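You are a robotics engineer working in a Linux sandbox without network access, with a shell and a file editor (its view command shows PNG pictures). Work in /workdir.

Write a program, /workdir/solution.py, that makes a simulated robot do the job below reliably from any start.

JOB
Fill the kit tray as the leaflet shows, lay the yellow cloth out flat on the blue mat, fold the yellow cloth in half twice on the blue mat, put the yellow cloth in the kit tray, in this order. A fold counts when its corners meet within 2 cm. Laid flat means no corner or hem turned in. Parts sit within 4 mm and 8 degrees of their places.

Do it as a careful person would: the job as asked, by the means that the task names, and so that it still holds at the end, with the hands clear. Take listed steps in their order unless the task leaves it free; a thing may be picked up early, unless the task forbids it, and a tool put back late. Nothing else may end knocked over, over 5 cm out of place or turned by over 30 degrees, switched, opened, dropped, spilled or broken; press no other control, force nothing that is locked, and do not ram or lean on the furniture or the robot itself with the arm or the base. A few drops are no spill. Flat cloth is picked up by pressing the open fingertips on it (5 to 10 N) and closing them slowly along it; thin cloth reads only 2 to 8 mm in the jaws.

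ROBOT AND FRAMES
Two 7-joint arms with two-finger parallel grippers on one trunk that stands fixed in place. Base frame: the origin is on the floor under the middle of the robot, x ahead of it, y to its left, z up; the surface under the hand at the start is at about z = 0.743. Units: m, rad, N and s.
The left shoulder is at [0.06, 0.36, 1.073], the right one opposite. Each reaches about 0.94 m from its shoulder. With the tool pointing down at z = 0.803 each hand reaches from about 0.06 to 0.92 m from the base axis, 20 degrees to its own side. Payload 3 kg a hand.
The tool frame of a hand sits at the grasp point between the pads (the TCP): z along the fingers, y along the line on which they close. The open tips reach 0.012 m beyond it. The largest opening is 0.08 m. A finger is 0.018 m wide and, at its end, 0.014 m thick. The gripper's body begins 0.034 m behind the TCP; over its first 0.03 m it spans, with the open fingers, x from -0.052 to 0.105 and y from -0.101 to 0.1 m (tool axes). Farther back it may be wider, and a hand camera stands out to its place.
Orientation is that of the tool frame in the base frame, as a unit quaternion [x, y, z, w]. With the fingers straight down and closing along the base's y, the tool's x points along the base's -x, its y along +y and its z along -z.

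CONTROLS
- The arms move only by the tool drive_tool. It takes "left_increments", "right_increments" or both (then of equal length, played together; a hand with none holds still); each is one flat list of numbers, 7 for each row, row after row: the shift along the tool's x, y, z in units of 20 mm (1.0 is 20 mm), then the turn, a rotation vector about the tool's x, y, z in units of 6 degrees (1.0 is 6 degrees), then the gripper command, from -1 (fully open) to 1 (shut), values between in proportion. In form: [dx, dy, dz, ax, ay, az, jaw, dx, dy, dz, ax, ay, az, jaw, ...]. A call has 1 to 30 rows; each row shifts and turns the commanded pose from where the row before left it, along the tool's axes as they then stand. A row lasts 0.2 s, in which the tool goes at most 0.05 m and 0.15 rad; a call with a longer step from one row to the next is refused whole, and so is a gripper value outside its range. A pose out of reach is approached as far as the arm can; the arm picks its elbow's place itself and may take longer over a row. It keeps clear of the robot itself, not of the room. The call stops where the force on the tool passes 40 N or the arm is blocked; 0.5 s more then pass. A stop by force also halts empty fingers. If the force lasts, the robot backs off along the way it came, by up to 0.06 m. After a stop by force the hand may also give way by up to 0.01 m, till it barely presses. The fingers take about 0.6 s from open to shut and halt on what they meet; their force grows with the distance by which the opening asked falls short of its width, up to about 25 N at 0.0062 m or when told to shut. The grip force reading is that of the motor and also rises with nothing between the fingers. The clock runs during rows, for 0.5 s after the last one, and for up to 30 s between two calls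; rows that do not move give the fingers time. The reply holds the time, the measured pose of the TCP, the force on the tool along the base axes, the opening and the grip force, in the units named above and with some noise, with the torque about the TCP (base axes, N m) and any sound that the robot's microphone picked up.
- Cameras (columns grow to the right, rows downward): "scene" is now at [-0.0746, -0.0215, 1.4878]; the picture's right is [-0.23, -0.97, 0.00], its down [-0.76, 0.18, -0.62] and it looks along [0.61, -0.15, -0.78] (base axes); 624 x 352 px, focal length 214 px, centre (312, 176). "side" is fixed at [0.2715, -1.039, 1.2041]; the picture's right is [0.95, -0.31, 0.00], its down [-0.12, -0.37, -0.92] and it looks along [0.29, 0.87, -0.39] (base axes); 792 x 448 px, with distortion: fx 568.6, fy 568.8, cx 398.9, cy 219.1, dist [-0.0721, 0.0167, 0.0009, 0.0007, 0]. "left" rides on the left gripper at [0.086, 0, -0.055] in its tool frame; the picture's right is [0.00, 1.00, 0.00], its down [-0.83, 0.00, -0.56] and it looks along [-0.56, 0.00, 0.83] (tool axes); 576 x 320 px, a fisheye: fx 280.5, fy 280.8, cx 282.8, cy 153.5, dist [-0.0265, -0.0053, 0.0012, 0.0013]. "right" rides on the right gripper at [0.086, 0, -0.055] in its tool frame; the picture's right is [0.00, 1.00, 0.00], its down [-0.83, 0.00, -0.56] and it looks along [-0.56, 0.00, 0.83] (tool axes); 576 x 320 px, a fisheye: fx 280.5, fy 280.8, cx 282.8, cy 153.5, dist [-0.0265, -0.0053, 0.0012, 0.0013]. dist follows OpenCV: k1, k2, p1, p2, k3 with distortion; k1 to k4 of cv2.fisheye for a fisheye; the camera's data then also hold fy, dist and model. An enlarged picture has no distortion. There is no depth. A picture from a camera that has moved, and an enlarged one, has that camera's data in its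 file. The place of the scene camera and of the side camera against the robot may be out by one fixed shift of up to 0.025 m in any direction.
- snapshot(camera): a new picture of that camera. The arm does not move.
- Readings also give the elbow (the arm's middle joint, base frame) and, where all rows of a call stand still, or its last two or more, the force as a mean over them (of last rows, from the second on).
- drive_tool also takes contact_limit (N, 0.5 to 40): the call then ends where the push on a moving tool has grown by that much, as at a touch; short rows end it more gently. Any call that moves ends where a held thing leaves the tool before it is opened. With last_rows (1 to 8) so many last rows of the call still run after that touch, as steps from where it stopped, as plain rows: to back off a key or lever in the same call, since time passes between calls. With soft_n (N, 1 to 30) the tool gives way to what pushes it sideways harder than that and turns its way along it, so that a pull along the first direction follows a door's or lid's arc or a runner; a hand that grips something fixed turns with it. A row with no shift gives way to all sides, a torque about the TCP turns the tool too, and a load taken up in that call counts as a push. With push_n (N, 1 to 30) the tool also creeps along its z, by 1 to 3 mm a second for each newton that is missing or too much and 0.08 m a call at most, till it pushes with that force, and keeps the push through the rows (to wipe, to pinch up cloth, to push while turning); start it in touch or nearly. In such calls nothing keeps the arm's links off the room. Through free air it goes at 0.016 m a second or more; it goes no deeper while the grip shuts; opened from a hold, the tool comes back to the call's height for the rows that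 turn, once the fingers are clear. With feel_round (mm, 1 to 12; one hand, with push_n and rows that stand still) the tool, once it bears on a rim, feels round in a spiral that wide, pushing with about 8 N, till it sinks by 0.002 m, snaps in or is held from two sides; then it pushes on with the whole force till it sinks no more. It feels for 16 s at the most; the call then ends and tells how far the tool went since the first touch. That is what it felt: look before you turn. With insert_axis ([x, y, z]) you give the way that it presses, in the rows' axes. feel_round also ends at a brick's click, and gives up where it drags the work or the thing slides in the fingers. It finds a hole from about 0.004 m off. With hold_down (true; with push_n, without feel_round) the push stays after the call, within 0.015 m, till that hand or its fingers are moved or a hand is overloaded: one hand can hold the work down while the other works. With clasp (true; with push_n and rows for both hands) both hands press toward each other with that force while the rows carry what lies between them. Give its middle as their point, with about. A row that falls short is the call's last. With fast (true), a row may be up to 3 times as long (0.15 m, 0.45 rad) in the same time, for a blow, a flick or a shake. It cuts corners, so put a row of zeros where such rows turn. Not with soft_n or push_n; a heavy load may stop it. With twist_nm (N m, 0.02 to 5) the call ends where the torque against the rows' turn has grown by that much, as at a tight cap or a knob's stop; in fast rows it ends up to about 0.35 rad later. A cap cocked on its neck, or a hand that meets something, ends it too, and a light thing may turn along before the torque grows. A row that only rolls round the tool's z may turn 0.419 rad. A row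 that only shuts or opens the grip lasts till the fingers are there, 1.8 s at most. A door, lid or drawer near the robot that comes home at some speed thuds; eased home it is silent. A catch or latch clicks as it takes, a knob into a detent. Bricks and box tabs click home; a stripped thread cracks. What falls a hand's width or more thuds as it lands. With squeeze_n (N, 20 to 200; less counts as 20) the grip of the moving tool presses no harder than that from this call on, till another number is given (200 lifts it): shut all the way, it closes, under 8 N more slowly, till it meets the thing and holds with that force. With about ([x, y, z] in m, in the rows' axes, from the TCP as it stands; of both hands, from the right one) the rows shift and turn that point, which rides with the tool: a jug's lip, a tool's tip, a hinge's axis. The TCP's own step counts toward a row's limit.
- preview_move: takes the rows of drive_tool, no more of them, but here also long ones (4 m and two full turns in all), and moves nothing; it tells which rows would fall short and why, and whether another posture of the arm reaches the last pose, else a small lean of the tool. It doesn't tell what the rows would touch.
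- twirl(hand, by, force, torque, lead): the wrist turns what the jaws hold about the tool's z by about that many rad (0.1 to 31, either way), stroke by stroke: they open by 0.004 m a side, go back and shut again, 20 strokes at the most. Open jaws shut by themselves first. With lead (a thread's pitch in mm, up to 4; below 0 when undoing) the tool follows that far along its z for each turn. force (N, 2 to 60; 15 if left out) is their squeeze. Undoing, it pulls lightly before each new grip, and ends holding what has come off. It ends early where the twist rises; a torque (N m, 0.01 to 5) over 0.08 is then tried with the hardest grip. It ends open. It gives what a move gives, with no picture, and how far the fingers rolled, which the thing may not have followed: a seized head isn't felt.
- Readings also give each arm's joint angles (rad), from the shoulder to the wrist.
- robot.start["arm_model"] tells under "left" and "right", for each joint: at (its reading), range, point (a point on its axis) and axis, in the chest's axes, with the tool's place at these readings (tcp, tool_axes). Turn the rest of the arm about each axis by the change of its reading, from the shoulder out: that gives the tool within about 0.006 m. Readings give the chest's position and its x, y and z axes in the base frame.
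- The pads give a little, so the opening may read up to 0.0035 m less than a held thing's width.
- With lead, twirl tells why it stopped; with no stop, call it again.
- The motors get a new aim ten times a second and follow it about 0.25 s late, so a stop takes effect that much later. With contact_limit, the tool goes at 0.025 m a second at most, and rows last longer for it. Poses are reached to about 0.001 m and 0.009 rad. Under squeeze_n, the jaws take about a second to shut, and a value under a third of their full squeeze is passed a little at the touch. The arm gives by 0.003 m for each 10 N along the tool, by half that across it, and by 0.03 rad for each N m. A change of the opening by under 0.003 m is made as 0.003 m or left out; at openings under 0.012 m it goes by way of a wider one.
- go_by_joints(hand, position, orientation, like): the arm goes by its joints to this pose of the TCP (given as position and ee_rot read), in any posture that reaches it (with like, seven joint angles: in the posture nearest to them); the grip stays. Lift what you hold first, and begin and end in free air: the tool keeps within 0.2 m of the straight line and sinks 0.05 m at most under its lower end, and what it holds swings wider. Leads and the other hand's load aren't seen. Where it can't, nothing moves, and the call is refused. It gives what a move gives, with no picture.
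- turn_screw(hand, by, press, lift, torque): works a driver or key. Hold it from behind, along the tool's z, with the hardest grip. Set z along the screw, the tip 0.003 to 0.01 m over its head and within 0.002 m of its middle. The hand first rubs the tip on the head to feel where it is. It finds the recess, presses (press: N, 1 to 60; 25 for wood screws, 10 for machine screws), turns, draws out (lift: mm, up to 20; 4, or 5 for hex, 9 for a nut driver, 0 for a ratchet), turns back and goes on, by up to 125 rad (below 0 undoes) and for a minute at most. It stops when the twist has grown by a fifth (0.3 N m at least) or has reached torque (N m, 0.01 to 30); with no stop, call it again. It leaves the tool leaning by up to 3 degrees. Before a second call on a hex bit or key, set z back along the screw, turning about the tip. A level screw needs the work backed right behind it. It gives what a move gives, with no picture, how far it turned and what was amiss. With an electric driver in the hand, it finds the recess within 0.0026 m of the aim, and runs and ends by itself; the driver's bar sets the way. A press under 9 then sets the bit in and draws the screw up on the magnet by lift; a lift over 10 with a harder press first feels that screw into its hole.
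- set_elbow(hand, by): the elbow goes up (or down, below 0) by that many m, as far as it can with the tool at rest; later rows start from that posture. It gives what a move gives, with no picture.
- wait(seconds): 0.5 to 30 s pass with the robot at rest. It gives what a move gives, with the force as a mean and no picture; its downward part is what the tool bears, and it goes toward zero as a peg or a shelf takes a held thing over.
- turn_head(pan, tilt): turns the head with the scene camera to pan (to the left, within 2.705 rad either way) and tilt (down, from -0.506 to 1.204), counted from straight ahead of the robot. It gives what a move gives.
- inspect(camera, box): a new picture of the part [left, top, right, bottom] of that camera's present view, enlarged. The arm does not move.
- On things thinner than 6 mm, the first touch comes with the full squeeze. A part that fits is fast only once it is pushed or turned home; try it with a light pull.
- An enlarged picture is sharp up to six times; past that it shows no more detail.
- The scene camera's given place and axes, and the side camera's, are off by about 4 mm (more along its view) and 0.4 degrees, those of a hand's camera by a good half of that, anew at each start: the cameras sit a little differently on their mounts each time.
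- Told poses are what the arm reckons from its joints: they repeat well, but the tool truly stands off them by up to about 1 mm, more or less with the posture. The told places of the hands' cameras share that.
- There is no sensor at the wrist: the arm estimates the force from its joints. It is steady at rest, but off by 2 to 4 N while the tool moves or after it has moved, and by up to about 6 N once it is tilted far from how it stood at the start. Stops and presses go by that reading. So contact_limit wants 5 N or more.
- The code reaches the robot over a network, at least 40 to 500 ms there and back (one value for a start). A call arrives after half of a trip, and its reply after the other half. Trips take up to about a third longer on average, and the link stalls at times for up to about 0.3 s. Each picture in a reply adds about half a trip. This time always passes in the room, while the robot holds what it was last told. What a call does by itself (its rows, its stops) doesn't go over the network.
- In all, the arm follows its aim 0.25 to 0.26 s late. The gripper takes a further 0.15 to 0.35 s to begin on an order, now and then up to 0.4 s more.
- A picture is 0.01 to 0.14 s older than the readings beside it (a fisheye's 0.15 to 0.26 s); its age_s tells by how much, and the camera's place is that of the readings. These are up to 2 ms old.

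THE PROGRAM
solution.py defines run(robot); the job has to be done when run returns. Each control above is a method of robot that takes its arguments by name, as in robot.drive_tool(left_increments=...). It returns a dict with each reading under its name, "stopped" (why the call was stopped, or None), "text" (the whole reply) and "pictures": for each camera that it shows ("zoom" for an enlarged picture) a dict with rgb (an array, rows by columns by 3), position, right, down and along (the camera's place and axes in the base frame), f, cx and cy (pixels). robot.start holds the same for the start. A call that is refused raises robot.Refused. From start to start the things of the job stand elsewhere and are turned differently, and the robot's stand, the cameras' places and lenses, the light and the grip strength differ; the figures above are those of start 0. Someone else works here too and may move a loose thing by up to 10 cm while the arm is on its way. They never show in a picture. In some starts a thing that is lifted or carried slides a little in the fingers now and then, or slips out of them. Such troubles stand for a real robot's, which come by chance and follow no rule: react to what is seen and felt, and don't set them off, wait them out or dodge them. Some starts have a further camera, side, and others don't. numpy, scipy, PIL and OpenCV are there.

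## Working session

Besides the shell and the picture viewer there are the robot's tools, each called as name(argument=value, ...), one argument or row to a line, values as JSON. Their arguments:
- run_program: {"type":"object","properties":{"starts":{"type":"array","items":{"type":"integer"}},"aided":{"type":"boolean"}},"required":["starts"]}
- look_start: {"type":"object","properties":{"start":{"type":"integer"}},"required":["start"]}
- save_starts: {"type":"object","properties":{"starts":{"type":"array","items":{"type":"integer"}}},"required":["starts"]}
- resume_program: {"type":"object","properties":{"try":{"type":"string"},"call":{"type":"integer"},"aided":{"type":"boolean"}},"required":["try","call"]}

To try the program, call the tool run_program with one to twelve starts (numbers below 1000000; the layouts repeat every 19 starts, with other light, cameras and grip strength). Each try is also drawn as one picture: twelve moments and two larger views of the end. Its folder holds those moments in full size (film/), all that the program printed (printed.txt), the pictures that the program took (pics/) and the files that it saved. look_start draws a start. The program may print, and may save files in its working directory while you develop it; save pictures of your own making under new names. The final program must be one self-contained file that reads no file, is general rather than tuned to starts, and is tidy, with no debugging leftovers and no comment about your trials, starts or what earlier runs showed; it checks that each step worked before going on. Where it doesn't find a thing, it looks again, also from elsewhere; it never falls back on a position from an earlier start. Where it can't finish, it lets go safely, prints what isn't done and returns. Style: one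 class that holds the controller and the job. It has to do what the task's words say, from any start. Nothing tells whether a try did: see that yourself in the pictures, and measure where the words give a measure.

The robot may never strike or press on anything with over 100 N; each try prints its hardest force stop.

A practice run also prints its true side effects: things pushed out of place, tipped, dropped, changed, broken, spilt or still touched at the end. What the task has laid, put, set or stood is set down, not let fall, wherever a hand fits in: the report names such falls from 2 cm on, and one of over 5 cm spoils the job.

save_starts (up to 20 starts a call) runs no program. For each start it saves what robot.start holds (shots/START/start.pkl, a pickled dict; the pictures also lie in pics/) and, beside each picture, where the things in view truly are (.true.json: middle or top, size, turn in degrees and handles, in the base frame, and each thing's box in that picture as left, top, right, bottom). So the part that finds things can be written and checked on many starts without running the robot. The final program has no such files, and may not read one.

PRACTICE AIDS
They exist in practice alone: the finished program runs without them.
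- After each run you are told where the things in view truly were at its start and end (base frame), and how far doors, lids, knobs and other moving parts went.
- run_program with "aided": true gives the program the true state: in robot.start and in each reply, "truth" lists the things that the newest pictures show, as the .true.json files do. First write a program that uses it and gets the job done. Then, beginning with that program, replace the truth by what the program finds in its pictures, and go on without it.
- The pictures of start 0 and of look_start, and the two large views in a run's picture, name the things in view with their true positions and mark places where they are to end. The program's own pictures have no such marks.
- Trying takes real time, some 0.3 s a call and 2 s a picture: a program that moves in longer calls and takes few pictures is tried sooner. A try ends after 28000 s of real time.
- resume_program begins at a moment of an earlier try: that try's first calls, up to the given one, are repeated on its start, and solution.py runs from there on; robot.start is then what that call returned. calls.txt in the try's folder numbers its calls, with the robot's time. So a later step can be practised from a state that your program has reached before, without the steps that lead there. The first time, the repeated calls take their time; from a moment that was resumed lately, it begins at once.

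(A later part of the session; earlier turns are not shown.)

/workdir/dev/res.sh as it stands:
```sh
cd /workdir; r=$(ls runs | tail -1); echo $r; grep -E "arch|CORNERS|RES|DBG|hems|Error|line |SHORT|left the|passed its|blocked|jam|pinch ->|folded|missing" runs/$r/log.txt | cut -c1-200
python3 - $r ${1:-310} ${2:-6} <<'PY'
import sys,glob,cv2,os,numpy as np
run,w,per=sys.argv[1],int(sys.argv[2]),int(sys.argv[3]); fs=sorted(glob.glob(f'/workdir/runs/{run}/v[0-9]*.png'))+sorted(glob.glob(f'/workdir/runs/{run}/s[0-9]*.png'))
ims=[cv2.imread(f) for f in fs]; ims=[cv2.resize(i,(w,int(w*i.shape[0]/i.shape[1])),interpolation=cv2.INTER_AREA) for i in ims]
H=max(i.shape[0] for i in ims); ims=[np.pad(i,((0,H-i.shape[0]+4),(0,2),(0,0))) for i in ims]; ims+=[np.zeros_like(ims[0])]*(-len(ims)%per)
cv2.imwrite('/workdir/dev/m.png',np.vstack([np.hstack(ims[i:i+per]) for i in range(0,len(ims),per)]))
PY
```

resume_program(
  try="111_start51",
  call=137,
  aided=true,
)

```text
start 51: the program ran to its end; ended at 433 s after 53 calls; force stops 0; side effects: none; picture: runs/139_start51/film.png
truly, at the start (base frame, m): green service fuse middle [0.515, 0.286, 0.765], turned -145.0 degrees; red service fuse middle [0.492, 0.34, 0.765], turned 35.0 degrees; blue service fuse middle [0.385, 0.276, 0.765], turned 121.0 degrees; yellow service fuse middle [0.453, 0.168, 0.765], turned 53.0 degrees; purple tape roll middle [0.441, 0.429, 0.749], turned -129.0 degrees; yellow cloth middle [0.649, 0.293, 0.757], its own corners [[0.666, 0.39, 0.741], [0.646, 0.3, 0.741], [0.603, 0.157, 0.741], [0.578, 0.321, 0.742]], 26% lying open; blue mat top [0.56, -0.07, 0.743], turned -90.0 degrees; kit tray top [0.49, -0.415, 0.744], turned -90.0 degrees
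truly, at the end (base frame, m): green service fuse middle [0.558, 0.608, 0.765], turned 135.0 degrees; red service fuse middle [0.502, 0.61, 0.765], turned -20.0 degrees; blue service fuse middle [0.439, 0.609, 0.765], turned 46.0 degrees; yellow service fuse middle [0.381, 0.609, 0.765], turned -16.0 degrees; purple tape roll middle [0.627, 0.608, 0.749], turned 131.0 degrees; yellow cloth middle [0.495, -0.398, 0.747], its own corners [[0.425, -0.321, 0.745], [0.439, -0.333, 0.76], [0.437, -0.318, 0.746], [0.433, -0.32, 0.745]], 26% lying open; blue mat top [0.56, -0.07, 0.743], turned -90.0 degrees; kit tray top [0.49, -0.415, 0.744], turned -90.0 degrees; kit tray middle [0.53, -0.415, 0.76], turned -90.0 degrees
```

```bash
cd /workdir/dev; sh res.sh 270 7
```

```text
139_start51
 DBG strip fwd [ 149.  146. -149. -146.] side [-2.  1.  3. -2.] z [ 0.  0.  0. 11.]
 pinch -> True [0.0025]
 arch 0.03 0.025
 DBG shut fwd [ 114.  112. -115. -111.] side [-71. -68. -68. -68.] z [ 1.  0.  0. 11.] gap 229 [0.0025, 0.0035]
 DBG up fwd [ 20.   0.   3. -24.] side [-71. -75. -82. -77.] z [48. 45. 45. 55.] gap 45 [0.0025, 0.0035]
 DBG down fwd [-102. -111. -115. -112.] side [-74. -70. -81. -81.] z [ 0.  1.  0. 12.] gap 15 [0.0025, 0.0035]
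 DBG landed fwd [-149. -160. -161. -154.] side [-81. -76. -80. -81.] z [ 0.  0.  0. 13.] gap 12 [0.0495, 0.0495]
 folded 2 0.1486 0.1526 0.973 [6. 4. 1. 4.] [154. 146. 148. 148.]
 RES f2 T [12] c 34
 CORNERS 2 4 -5 z0 | 1 -2 z13 | -4 2 z0 | -1 5 z0
 RES F2 top 0.765 c 34
 ~ 41 {'push_n': 5} stopped in row 14 (right hand): the held thing left the tool; the commanded r[0.6061, -0.0852, 0.7582] F[0.2, -0.9, 1.0] w0.0127
 pinch -> True [0.005]
 DBG up fwd [-123. -132. -132. -108.] side [-43. -33. -36. -35.] z [ 0.  0.  0. 13.] gap 24 [0.0022]
 DBG down fwd [-139. -140. -142. -119.] side [-64. -56. -53. -49.] z [ 1.  1.  2. 15.] gap 24 [0.0022]
 folded 3 0.15 0.1573 0.92 [-0.  2.  6.  8.] [137. 150. 158. 147.]
 RES f3 T [18] c 53
 CORNERS 3 -8 2 z1 | 5 -10 z16 | 3 5 z2 | 0 3 z1
 RES T top 0.762 c 53
```

View /workdir/dev/m.png

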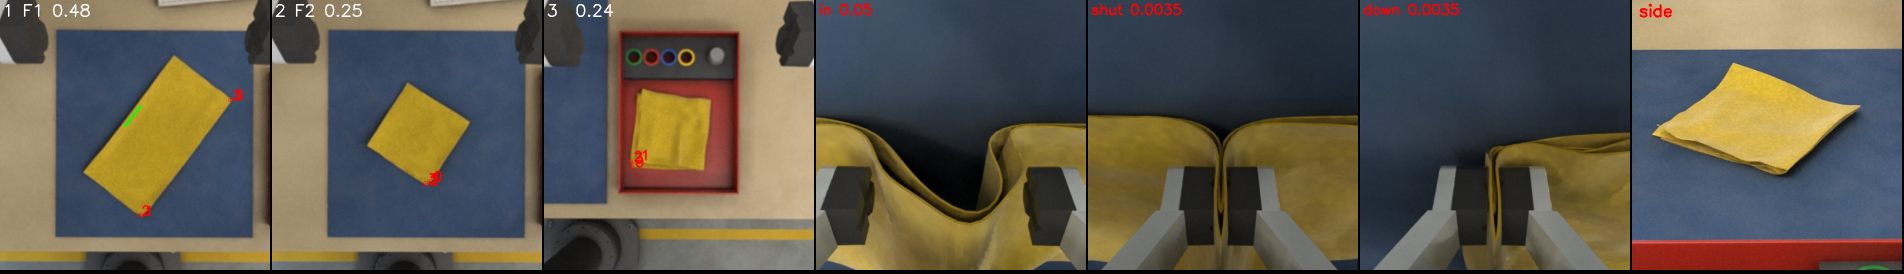

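```bash
cd /workdir; wc -l dev/job.py dev/cloth.py dev/top.py; cat dev/cloth.py
```

```text
  647 dev/job.py
  573 dev/cloth.py
   41 dev/top.py
 1261 total

    # ------------------------------------------------------------------ seeing the cloth

    def outline(self, picture, centre):
        """The cloth's outline as points 2 mm apart, anticlockwise; None where no cloth is seen."""
        grid = self.grid(centre, 0.38, 0.001)
        mask = np.uint8(self.plan(picture, grid, CLOTH_TOP, self.tint(picture['rgb'], 'yellow')) > 0.5)
        mask = cv2.morphologyEx(cv2.morphologyEx(mask, cv2.MORPH_CLOSE, np.ones((3, 3))), cv2.MORPH_OPEN, np.ones((3, 3)))
        contours = cv2.findContours(mask, cv2.RETR_EXTERNAL, cv2.CHAIN_APPROX_NONE)[0]
        cells = max(contours, key=cv2.contourArea)[:, 0] if contours else None
        if cells is None or cv2.contourArea(cells) < 3000:
            return None
        points = grid[cells[:, 1], cells[:, 0]]
        points = sum(np.roll(points, k, axis=0) for k in range(-2, 3)) / 5
        points = np.vstack([points, points[:1]])
        run = np.r_[0, np.cumsum(np.linalg.norm(np.diff(points, axis=0), axis=1))]
        points = np.stack([np.interp(np.arange(0, run[-1], 0.002), run, column) for column in points.T], 1)
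        return points if cv2.contourArea(np.float32(points), True) > 0 else points[::-1]

    def see_cloth(self, hand='right', offset=(0.0, 0.02)):
        spot = self.mat + offset
        return self.outline(self.overview(hand, spot, CLOTH_BOX, 0.52), spot)

    def bend(self, outline, span=12):
        """For each point of the outline: the way into the cloth, and how sharply it turns outward there."""
        ahead, back = (self.unit(np.roll(outline, k, axis=0) - outline) for k in (-span, span))
        inward = self.unit(ahead - back) @ np.array([[0, 1], [-1, 0]])
        return inward, np.sum(inward * ahead, axis=1)

    def tip(self, outline, standing_out):
        """The index of the outline's point that best joins standing out with being sharp."""
        return int(np.argmax(standing_out + 0.04 * self.bend(outline)[1]))

    def corners(self, outline, turn=0):
        """The indices of the points that stand out most to the near right, far right, far left and near left."""
        turn = self.nearest(cv2.minAreaRect(np.float32(outline))[2], turn, 90)
        return [int(np.argmax(outline @ self.heading(turn + angle))) for angle in (-135, -45, 45, 135)]

    def square(self, outline, turn=0):
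        """Where the edges meet at the four corners, and by how much the cloth falls short of each."""
        points, missing = [], []
        for i in self.corners(outline, turn):
            lines = [cv2.fitLine(np.float32(np.roll(outline, -i, axis=0)[part]), cv2.DIST_L1, 0, 1e-5, 1e-3).ravel()
                     for part in (np.s_[18:48], np.s_[-48:-18])]
            ways = np.stack([lines[0][:2], -lines[1][:2]], 1)
            if abs(np.linalg.det(ways)) < 0.5:
                points.append(outline[i])
                missing.append(0.03)
                continue
            point = lines[0][2:] + lines[0][:2] * np.linalg.solve(ways, lines[1][2:] - lines[0][2:])[0]
            out = self.unit(point - outline.mean(axis=0))
            points.append(point)
            missing.append(point @ out - (outline @ out).max())
        return np.array(points), np.array(missing)

    @staticmethod
    def sides(points):
        """The lengths of the right, far, left and near side."""
        return np.linalg.norm(np.roll(points, -1, axis=0) - points, axis=1)

    @staticmethod
    def share(outline):
        """The outline's area as a share of the flat cloth's."""
        return cv2.contourArea(np.float32(outline)) / SIDE ** 2

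    def find_cloth(self, expected=None):
        """The outline, seen from above where it is expected, or else from above the mat and the rest of the table."""
        offsets = [(0, 0.02), (0.08, 0.3), (-0.1, 0.3), (0, -0.3), (0.1, 0.45)]
        for offset in offsets if expected is None else [expected - self.mat, *offsets]:
            for _ in range(2):
                hand = 'left' if offset[1] > 0.17 else 'right'
                self.use(hand)
                outline = self.see_cloth(hand, offset)
                if outline is None:
                    break
                middle = outline.mean(axis=0) - self.mat
                if np.abs(middle - offset).max() < 0.13:
                    return outline
                offset = np.clip(middle, [-0.15, -0.35], [0.12, 0.45])
        raise LookupError('the cloth is not to be seen')

    # ------------------------------------------------------------------ handling the cloth

    @staticmethod
    def farthest(hand, y, z):
        """The greatest x that the hand reaches with its fingers down."""
        radius = np.sqrt(0.719 ** 2 - (z - 0.863) ** 2) + 0.07
        return SHOULDER[hand][0] + np.sqrt(max(radius ** 2 - (y - SHOULDER[hand][1]) ** 2, 0))

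    def clear(self, hand, spots):
        """For each spot, whether the hand can pinch there: within its reach, on the table and off the tray."""
        return ((np.linalg.norm(spots - SHOULDER[hand], axis=-1) < 0.78) & (spots[..., 0] > self.mat[0] - 0.215)
                & ((np.abs(spots - self.tray) - np.array(TRAY_SIDES) / 2).max(axis=-1) > 0.06))

    def holds_cloth(self, *hands):
        return all(self.opening[hand] == 0 and 0.0008 < self.width(hand) < 0.014 for hand in hands)

    def pair(self, middle, apart, z, direction=90):
        """A leg for both hands side by side; direction is the way from the right one to the left one."""
        half = self.heading(direction) * apart / 2
        reversed_ = self.heading(self.aim['right'][1][0]) @ (self.aim['left'][0] - self.aim['right'][0])[:2] < 0
        return {'left': dict(at=[*middle + half, z], yaw=direction - 180, roll=0),
                'right': dict(at=[*middle - half, z], yaw=direction - 180 * reversed_, roll=0)}

    def across(self, right, left, *jaws):
        """Grips for both hands at these spots, with the jaws closing across the line between them."""
        direction = self.nearest(self.angle(left - right), 90, 360)
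        return {'left': (left, direction - 180, jaws[-1]), 'right': (right, direction - 180 * (direction > 150), jaws[0])}

    def apart(self):
        return float(np.linalg.norm(self.aim['left'][0] - self.aim['right'][0]))

    def touch(self, grips, high=(0, 0)):
        """Brings the fingertips down to just above the cloth.

        grips gives each hand its spot, yaw and opening; the hands roll by as many degrees as high is long,
        lifting the finger that stands toward it.
        """
        def leg(rise, least=0.0):
            return {hand: dict(at=[*spot + max(least - half, 0) * self.unit(spot - middle),
                                   TOUCH - MAT + self.floor(spot) + rise],
                               yaw=yaw, pitch=0, roll=self.heading(yaw + 90) @ high, jaws=jaws)
                    for hand, (spot, yaw, jaws) in grips.items()}

        spots = np.array([grip[0] for grip in grips.values()])
        middle, half = spots.mean(axis=0), np.linalg.norm(spots[0] - spots[-1]) / 2
        for hand, wish in leg(0.15, 0.15).items():
            if abs(self.state[hand + '_joint angles'][2]) > 0.65:
                self.travel(hand, wish)
        return self.move({hand: self.raised(hand, 0.84) for hand in grips}, leg(0.13, 0.15), leg(0.04),
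                         dict(leg(0.012), step=0.015), dict(leg(0.0025), step=0.004), step=0.05)

    def clench(self, hands, shift=(0, 0)):
        """Takes the load off the fingertips, shuts them on the ridge between them and tells whether they hold it."""
        self.move({hand: dict(at=self.aim[hand][0] + [0, 0, 0.001]) for hand in hands},
                  {hand: dict(jaws=0.0) for hand in hands},
                  {hand: dict(at=self.aim[hand][0] + [*shift, 0.001]) for hand in hands}, rest=3)
        jammed = [hand for hand in hands if self.width(hand) > 0.006]
        if jammed:
            print('jam', [self.width(hand) for hand in hands])
            self.move({hand: dict(jaws=self.width(hand) + 0.004) for hand in jammed})
            self.move({hand: dict(jaws=0.0) for hand in jammed})
        return self.holds_cloth(*hands)

    def pinch(self, grips, left_open=0.014):
        """Presses the open fingertips on the cloth, closes them slowly along it and lifts the ridge a little."""
        if not self.touch(grips):
            return False
        for force in (9, 6):
            if self.move({**{hand: dict(jaws=self.width(hand)) for hand in grips}, 'rows': 1},
                         {**{hand: {} for hand in grips}, 'rows': 4},
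                         {**{hand: dict(jaws=left_open) for hand in grips}, 'rows': 5}, rest=3, push_n=force):
                break
        self.clench(grips)
        self.move({hand: self.raised(hand, TOUCH + 0.03) for hand in grips}, step=0.015)
        return self.holds_cloth(*grips)

    def bite(self, grips, inward, force=7, lean=1.2):
        """Holds the cloth down with one finger at each spot and pushes its edge up against that one with the other.

        The hand follows the closing jaws so that the holding finger stays put, and all layers rise together.
        """
        def leg(rows, behind, opening):
            return {**{hand: dict(at=[*spot - behind / 2 * inward, self.aim[hand][0][2]], jaws=opening)
                       for hand, (spot, _, _) in grips.items()}, 'rows': rows}

        jaws, last = grips['right'][2], 0.014
        if not self.touch({hand: (spot - inward * jaws / 2, yaw, jaws) for hand, (spot, yaw, _) in grips.items()},
                          lean * inward):
            return False
        for force in (force, 4, 4):
            rows = int((jaws - last) / 0.0033)
            each = (jaws - last) / max(rows, 1)
            if rows < 2 or self.move(leg(1, jaws, jaws), leg(4, jaws, jaws), leg(1, jaws, jaws - each),
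                                     leg(rows - 1, last + each, last), leg(1, last, last), rest=2, push_n=force):
                break
            jaws = min(self.width(hand) for hand in grips)
        return self.clench(grips, 0.005 * inward)

    def land(self, hands, forward, layers, jaws=0.05):
        """Opens the jaws and strokes the upright edge forward and down with the rear finger of each hand."""
        spots = {hand: self.aim[hand][0][:2] for hand in hands}

        def leg(ahead, rise, **opening):
            return {hand: dict(at=[*spot + ahead * forward, TOUCH + layers * LAYER + rise], **opening)
                    for hand, spot in spots.items()}

        self.move(leg(0, 0.003), dict(leg(0, 0.003, jaws=jaws), rows=1), dict(leg(0, 0.003), rows=3), leg(0.005, 0),
                  *[leg(jaws / 2 + ahead, rise) for ahead, rise in STROKE], step=0.005)
        if layers < 4:
            self.move({**{hand: {} for hand in spots}, 'rows': 6}, push_n=5)
        self.move({hand: self.raised(hand, 0.9) for hand in spots}, step=0.03)

    def pinch_edge(self, hand, outline, i, inset, yaw=None):
        """Pinches the cloth at a point of its outline; where that takes nothing, farther in."""
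        inward = self.bend(outline)[0][i]
        yaw = self.nearest(self.angle(inward) + 90, EASY_YAW[hand] if yaw is None else yaw)
        return any(self.pinch({hand: (outline[i] + (inset + deeper) * inward, yaw, PLEAT + deeper)})
                   for deeper in (0, 0.016, 0.03))

    def release(self, *hands, jaws=0.04):
        self.move({hand: dict(jaws=jaws) for hand in hands}, rest=1)
        self.move({hand: self.raised(hand, 0.85) for hand in hands}, step=0.025)

    def put_down(self):
        """Lowers what the hands hold onto the mat, opens them and takes them apart."""
        holding = [hand for hand in HANDS if self.holds_cloth(hand)]
        if len(holding) == 1 and self.aim[holding[0]][0][2] > 0.83:
            self.use(holding[0])
            self.move({holding[0]: dict(at=[*self.mat + [-0.03, -0.02], 0.95])},
                      {holding[0]: dict(at=[*self.mat + [-0.03, 0.13], 0.82])})
        low = {hand: dict(at=[*self.aim[hand][0][:2], 0.775]) for hand in holding if self.aim[hand][0][2] > 0.776}
        if low:
            self.move(low, step=0.02, contact_limit=12)
        if holding or min(self.aim[hand][0][2] for hand in HANDS) < 0.84:
            self.release(*HANDS)
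        self.part()

    def part(self):
        """Takes hands that stand close together up and away from each other."""
        for _ in range(3):
            if self.apart() > 0.25:
                return
            away = 0.07 * self.unit(self.aim['left'][0] - self.aim['right'][0])
            if self.move({hand: self.raised(hand, 0.83) for hand in HANDS},
                         {hand: dict(at=np.add(self.raised(hand, 0.87)['at'], sign * away), pitch=0)
                          for hand, sign in zip(HANDS, (1, -1))}, step=0.05):
                return
            for hand, side in zip(HANDS, (1, -1)):
                self.call('set_elbow', hand=hand, by=0.3)
                self.move({hand: dict(at=self.aim[hand][0] + [0, 0.04 * side, 0.01])})

    def swing(self, legs):
        """Swings the hanging cloth out behind the hands and lays it down after them, so that nothing tucks under."""
        if not self.move(legs[0], step=0.05, rest=3):
            return False
        self.move(*[dict(leg, rows=1) for leg in legs[1:]], fast=True)
        for hand in legs[0]:
            if abs(self.state[hand + '_joint angles'][2]) > 0.8:
                self.call('set_elbow', hand=hand, by=0.3)
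        return self.holds_cloth(*legs[0])

    def trail(self):
        """Lets the cloth hang from the left hand and lays it out at full length, to the left."""
        self.use('left')
        y = max(self.mat[1] - 0.15, -0.17)
        x = np.clip(self.mat[0] - 0.03, 0.46, self.farthest('left', y, TOUCH + TRAIL[0][1]))
        self.move({'left': self.raised('left', 0.95)}, step=0.05)
        return self.swing([{'left': dict(at=[x, y + along, TOUCH + rise], yaw=-90)} for along, rise in TRAIL])

    def lay(self, end, apart, length, direction=90, way=1):
        """Lays down what hangs by this length between the hands, so that they arrive at the end."""
        forward = way * self.heading(direction - 90)
        return self.swing([self.pair(end - back * length * forward, apart, TOUCH + max(rise * length, 0.009), direction)
                           for back, rise in SWING])

    def spread(self, end, widest, length=0.29, way=1):
        """Lets the cloth hang between both hands, as taut as it gets up to the widest, and lays it down along x."""
        top = TOUCH + length
        far = min(self.farthest('left', end[1] + widest / 2, top), self.farthest('right', end[1] - widest / 2, top))
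        end = np.array([min(end[0], far + 0.03 if way > 0 else far - length), end[1]])
        start, apart = end - [way * SWING[0][0] * length, 0], min(self.apart(), widest)
        left = self.aim['left'][0][:2]
        direction = self.nearest(self.angle(left - self.aim['right'][0][:2]), 90, 360)
< truncated lines 270-324 >
....pinch_edge('right', outline, j, 0.016) and self.spread(
                np.maximum(self.mat + [-0.1, 0.06], [0.42, -1]), min(self.apart() + 0.05, 0.35), 0.26, -1)):
            return False
        self.release('right')
        outline = self.see_cloth(offset=(-0.04, 0.0))
        i, held = self.tip(outline, outline[:, 0]), self.position('left')[:2]
        j = min((i + 20) % len(outline), (i - 20) % len(outline), key=lambda j: np.linalg.norm(outline[j] - held))
        direction = self.nearest(self.angle(held - outline[j]), 90, 360)
        if np.linalg.norm(held - outline[j]) < 0.14 or not 40 < direction < 180:
            return False
        self.move({'left': dict(yaw=min(direction, 155) - 180)})
        return (self.pinch_edge('right', outline, j, 0.016, min(direction, 155))
                and self.lay_out(min(self.apart() + 0.04, 0.24), 0.02))

    def lay_out(self, widest, aside=0.0):
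        """Spreads the cloth on the mat by the hem that the hands hold, and strokes that hem flat."""
        end = self.mat + [np.interp(self.mat[0], [0.46, 0.66], [0.14, 0.08]), aside]
        if not self.spread(end, widest):
            return False
        self.land(HANDS, self.heading(0), 1)
        return True

    def hem_grips(self, outline, side):
        """Grips a little way in from the ends of a side (right, far, left, near), and the way into the cloth."""
        left, right = np.roll(self.corners(outline), -side)[:2]
        inward = self.heading(self.angle(outline[right] - outline[left]) + 90)
        spots = [outline[i % len(outline)] + BITE * inward for i in (right - 12, left + 12)]
        return self.across(*spots, BITE + 0.013), inward

    def hem_in_reach(self, outline, side):
        grips, inward = self.hem_grips(outline, side)
        return abs(self.angle(inward)) < 67 and all(self.clear(hand, grip[0]) for hand, grip in grips.items())

    def best_hem(self, outline):
        """The side that is most like a whole hem with both its corners, or None."""
        scores = {}
        for side in range(4):
            first, last = np.roll(self.corners(outline), -side)[:2]
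            edge = np.roll(outline, -first, axis=0)[:(last - first) % len(outline) + 1] - outline[first]
            length, bow = np.linalg.norm(edge[-1]), np.abs(edge @ self.heading(self.angle(edge[-1]) + 90)).max()
            if 0.22 < length < 0.33 and bow < 0.035:
                scores[side] = min(length, 0.28) - 0.5 * bow + 0.02 * self.hem_in_reach(outline, side) - 0.01 * (side == 1)
        print('hems', {k: round(float(v), 3) for k, v in scores.items()})
        return max(scores, key=scores.get) if scores and self.share(outline) > 0.57 else None

    def spin(self, outline, side):
        """Presses on the middle of the cloth and slides it round on the mat till that side is the near one."""
        turn = -self.angle(self.hem_grips(outline, side)[1])
        self.use('right')
        if self.touch({'right': (outline.mean(axis=0), 30 - turn / 2, 0.08)}):
            middle = self.mat + [np.interp(self.mat[0], [0.46, 0.66], [0.03, -0.01]), 0.01]
            self.move({'right': {}, 'rows': 4},
                      {'right': dict(at=[*middle, self.aim['right'][0][2]], yaw=30 + turn / 2)}, step=0.01, push_n=5)
        self.move({'right': self.raised('right', 0.83)})

    def turn_over(self, outline, side):
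        """Lifts the cloth by a hem and spreads it again; where the hands cannot take that hem, it is brought round."""
        if self.hem_in_reach(outline, side) and self.bite(*self.hem_grips(outline, side)):
            self.lay_out(min(self.apart() + 0.015, 0.25))
        else:
            self.put_down()
            self.spin(outline, side)

    def unroll(self, outline, k):
        """Pushes a corner that lies turned in on top up and over with a fingertip, and presses it down."""
        points, missing = self.square(outline)
        out, flap = self.unit(points[k] - points.mean(axis=0)), max(missing[k], 0.022)
        hand = HANDS[k < 2]
        self.use(hand)
        yaw = self.nearest(self.angle(out), EASY_YAW[hand])
        if self.touch({hand: (points[k] - (2 * flap + 0.03) * out, yaw, 0.0)}):
            self.move(*[{hand: dict(at=[*points[k] - (inside * flap + 0.009) * out, TOUCH + rise * flap])}
                        for inside, rise in UNROLL], step=0.004)
            self.move({hand: {}, 'rows': 5}, push_n=6)
        self.move({hand: self.raised(hand, 0.83)})

    def smooth(self, outline, side):
        """Presses on the two far or near corners and draws them outward and apart."""
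        right, left = self.square(outline)[0][[1, 2] if side > 0 else [0, 3]]
        direction, inset = self.angle(left - right), 0.02
        along, out = self.heading(direction), self.heading(direction - 90 * side)
        if self.touch(self.across(right + inset * (along - out), left - inset * (along + out), 0.0)):
            middle, z, wide = (left + right) / 2, self.aim['left'][0][2], SIDE - inset - 0.004
            self.move({'left': {}, 'right': {}, 'rows': 5}, self.pair(middle, (self.apart() + wide) / 2, z, direction),
                      self.pair(middle, wide, z, direction), step=0.005, push_n=6)
        self.move({hand: self.raised(hand, 0.83) for hand in HANDS})

    def on_mat(self, outline):
        return bool(np.all(np.abs(outline - self.mat) < np.array(MAT_SIDES) / 2))

    def flatness(self, outline):
        """The least of the cloth's sides and diagonals, as a share of what it should be; 0 if a part is turned in."""
        points = outline[self.corners(outline)]
        missing = self.square(outline)[1]
        diagonals = np.linalg.norm(points[:2] - points[2:], axis=1)
        print('missing', np.round(missing * 1000), 'sides', np.round(self.sides(points) * 1000), np.round(diagonals * 1000))
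        if not self.on_mat(outline) or self.share(outline) < 0.89 or missing.max() >= 0.01:
            return 0.0
        return min(self.sides(points).min(), diagonals.min() / np.sqrt(2)) / SIDE

    def lay_flat(self):
        """Works on the cloth till it lies flat on the mat, and gives its outline."""
        tried, turns = set(), 0
        for _ in range(60):
            outline = self.find_cloth()
            flatness, (points, missing) = self.flatness(outline), self.square(outline)
            nearly = self.on_mat(outline) and self.share(outline) > 0.85 and self.sides(points).min() > 0.266
            to_do = [('corner', k) for k in range(4) if missing[k] >= 0.01]
            if len([k for _, k in to_do if k in (1, 2)]) == 0:
                to_do += [('hem', -1), ('hem', 1)]
            to_do = [step for step in to_do if nearly and step not in tried]
            if flatness > (0.945 if to_do else 0.92):
                return outline
            if to_do:
                tried.add(to_do[0])
                (self.unroll if to_do[0][0] == 'corner' else self.smooth)(outline, to_do[0][1])
                continue
            tried.clear()
            side = self.best_hem(outline)
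            if side is not None and turns < (8 if self.share(outline) > 0.78 else 4):
                turns += 1
                self.turn_over(outline, side)
            elif self.clear('left', outline).mean() > 0.25:
                turns = 0
                self.unfold(outline)
            else:
                self.fetch(outline)
            self.put_down()
        raise LookupError('the cloth could not be laid flat')

    # ------------------------------------------------------------------ folding and stowing

    def is_folded(self, outline, folds):
        """Whether the outline is that of the cloth after so many folds with corners that meet."""
        width, length = sorted(cv2.minAreaRect(np.float32(outline))[1])
        full = self.share(outline) * SIDE ** 2 / (width * length)
        print('folded', folds, round(width, 4), round(length, 4), round(full, 3), np.round(self.square(outline)[1] * 1000), np.round(self.sides(self.square(outline)[0]) * 1000))
        return 0.135 < width < 0.162 and full > 0.88 and (0.275 < length < 0.312 if folds == 1 else length < 0.165)

    def drape(self, hands, end, forward, turn, path=DRAPE):
        """Lifts the cloth by its fold till it hangs free, turns it, and draws it down so that it trails behind."""
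        start = {hand: (self.aim[hand][0][:2], self.aim[hand][1][0]) for hand in hands}
        middle = np.mean([spot for spot, _ in start.values()], axis=0)

        def leg(place, rise, share=1.0):
            return {hand: dict(at=[*place + np.linalg.norm(spot - middle) * self.heading(
                self.angle(spot - middle) + share * turn), TOUCH + rise], yaw=yaw + share * turn, roll=0)
                for hand, (spot, yaw) in start.items()}

        first, top = end - path[0][0] * forward, path[0][1]
        self.move(*[leg(middle + share * (first - middle), top, share) for share in np.linspace(0, 1, 4)], step=0.03, rest=2)
        self.debug('up')
        if self.holds_cloth(*hands):
            self.move(*[leg(end - back * forward, rise) for back, rise in path[1:]])
            self.debug('down')
        return self.holds_cloth(*hands)

    def first_fold(self, outline):
        """Pinches the flat cloth along its middle line with both hands, so that its halves come to hang face to face."""
        near_right, far_right, far_left, near_left = self.square(outline)[0]
        right, left = (near_right + far_right) / 2, (near_left + far_left) / 2
        along, forward = self.unit(left - right), self.heading(STRIP_TURN + 90)
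        if self.pinch(self.across(right + EDGE * along, left - EDGE * along, 0.05), 0.018):
            end = np.array([np.clip(self.mat[0], 0.5, 0.62), self.mat[1] + 0.01 + 0.02 * (self.mat[0] < 0.53)]) + 0.05 * forward
            if self.drape(HANDS, end, forward, STRIP_TURN + 180 - self.angle(along)):
                self.land(HANDS, forward, 2)

    def arch_height(self, foot, across):
        """How high the opening is that the right hand's camera sees in the hem at the foot, and how wide."""
        picture = self.picture('right', ARCH_BOX)
        sideways, up = np.meshgrid(np.arange(-45, 46) / 1000, np.arange(-15, 61) / 1000)
        points = np.dstack([foot + sideways[..., None] * across, MAT + up])
        rgb = cv2.remap(picture['rgb'], np.float32(self.project(picture, points)) - 0.5, None, cv2.INTER_LINEAR)
        hem = up[np.argmax(rgb[..., 0] > 1.5 * rgb[..., 2] + 12, axis=0), 0]
        hem -= (hem[:8].mean() + hem[-8:].mean()) / 2
        return hem.max(), (hem > hem.max() / 2).sum() / 1000

    def second_fold(self, outline):
        """Does the same across the strip. A pinch takes both layers only at the closed side, so the left hand
        draws that away till they rise as one steep arch, and the right hand takes the arch at the open side."""
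        near_right, far_right, far_left, near_left = self.square(outline, STRIP_TURN)[0]
        forward = self.unit(far_right + far_left - near_right - near_left)
        direction = self.angle(forward) + 90
        along = self.heading(direction)
        spot = (near_left + far_left) / 2 - EDGE * along

        def place(back, rise, **more):
            return dict(at=[*spot - back * along, TOUCH + rise], **more)

        self.travel('right', place(0.24, 0.17, yaw=direction, pitch=15, jaws=0.05))
        if not self.pinch({'left': (spot, direction - 180, 0.05)}, 0.018):
            return
        self.move({'left': place(0, 0.04, pitch=10), 'right': place(0.17, 0.06, yaw=direction, pitch=15, roll=0)})
        for draw in (0.012, 0.007, 0.007, 0.008, 0.01, 0.012):
            spot = spot + draw * along
            self.move({'left': place(0, 0.04), 'right': place(0.17, 0.06)}, step=0.006, rest=2)
            height, width = self.arch_height(spot - 0.137 * along, forward)
            print('arch', height, width)
            self.debug('arch')
            if height > 0.029 or height > 0.018 and width < 0.018:
                break
        else:
            return
        rise = np.clip(height - 0.011, 0.016, 0.026)
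        if not self.move({'right': place(0.124, 0.055, pitch=10)}, dict({'right': place(0.124, rise)}, step=0.01),
                         step=0.02, rest=1):
            return
        self.debug('in')
        self.move({'right': dict(jaws=0.012), 'rows': 8}, rest=1)
        self.clench(['right'])
        self.debug('shut')
        self.move({'left': place(0, 0.08), 'right': place(0.126, 0.078)}, step=0.015)
        end = np.array([np.clip(self.mat[0] + 0.03, 0.53, 0.62), max(self.mat[1], -0.14)])
        if self.holds_cloth(*HANDS) and self.drape(HANDS, end, forward, 0):
            self.land(HANDS, forward, 4)

    def stow(self, outline):
        """Takes the folded cloth by its closed edge and draws it over the rim into the tray."""
        self.find_tray()
        far_right, far_left = self.square(outline, STRIP_TURN)[0][1:3]
        yaw = self.angle(far_left - far_right)
        inward, forward = self.heading(yaw + 90), self.heading(self.tray_turn - 90)
        self.bite({'right': ((far_right + far_left) / 2 + NIP * inward, yaw, NIP + 0.014)}, inward, 5, 4)
        if not 0.0028 < self.width('right') < 0.012:
            self.land(['right'], -inward, 4)
            return
        self.move({'right': dict(self.raised('right', TOUCH + 0.008), roll=0)}, step=0.004)
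        end = self.tray + CLOTH_PLACE * self.heading(self.tray_turn) + 0.047 * forward
        if self.drape(['right'], end, forward, self.tray_turn - yaw, OVER_RIM):
            self.move({'right': dict(jaws=0.05)}, {'right': dict(at=[*end + 0.007 * forward, TOUCH + 0.008])}, step=0.005)
            self.move({'right': self.raised('right', 0.85)}, step=0.02)

    def in_tray(self, points):
        """The points' offsets from the middle of the tray's free part, ahead and to the left."""
        axes = np.stack([self.heading(self.tray_turn), self.heading(self.tray_turn + 90)], 1)
        return (points - self.tray) @ axes - [CLOTH_PLACE, 0]

    def fold_and_stow(self, outline):
        """Takes the flat cloth through both folds into the tray; a step that left it as it was is tried again."""
        steps, done = (self.first_fold, self.second_fold, self.stow), 0
        for _ in range(6):
            steps[done](outline)
            self.put_down()
            outline = self.find_cloth(self.tray + [CLOTH_PLACE, 0] if done == 2 else None)
            if done == 2 and np.abs(self.in_tray(outline)).max() < FREE + 0.004:
                return self.is_folded(outline, 3)
            if self.on_mat(outline) and done < 2 and self.is_folded(outline, done + 1):
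                done += 1
            elif not (done and self.on_mat(outline) and self.is_folded(outline, done)):
                break
        return False

    def pack_cloth(self):
        if not any(self.fold_and_stow(self.lay_flat()) for _ in range(8)):
            raise LookupError('the cloth did not stay folded')
```

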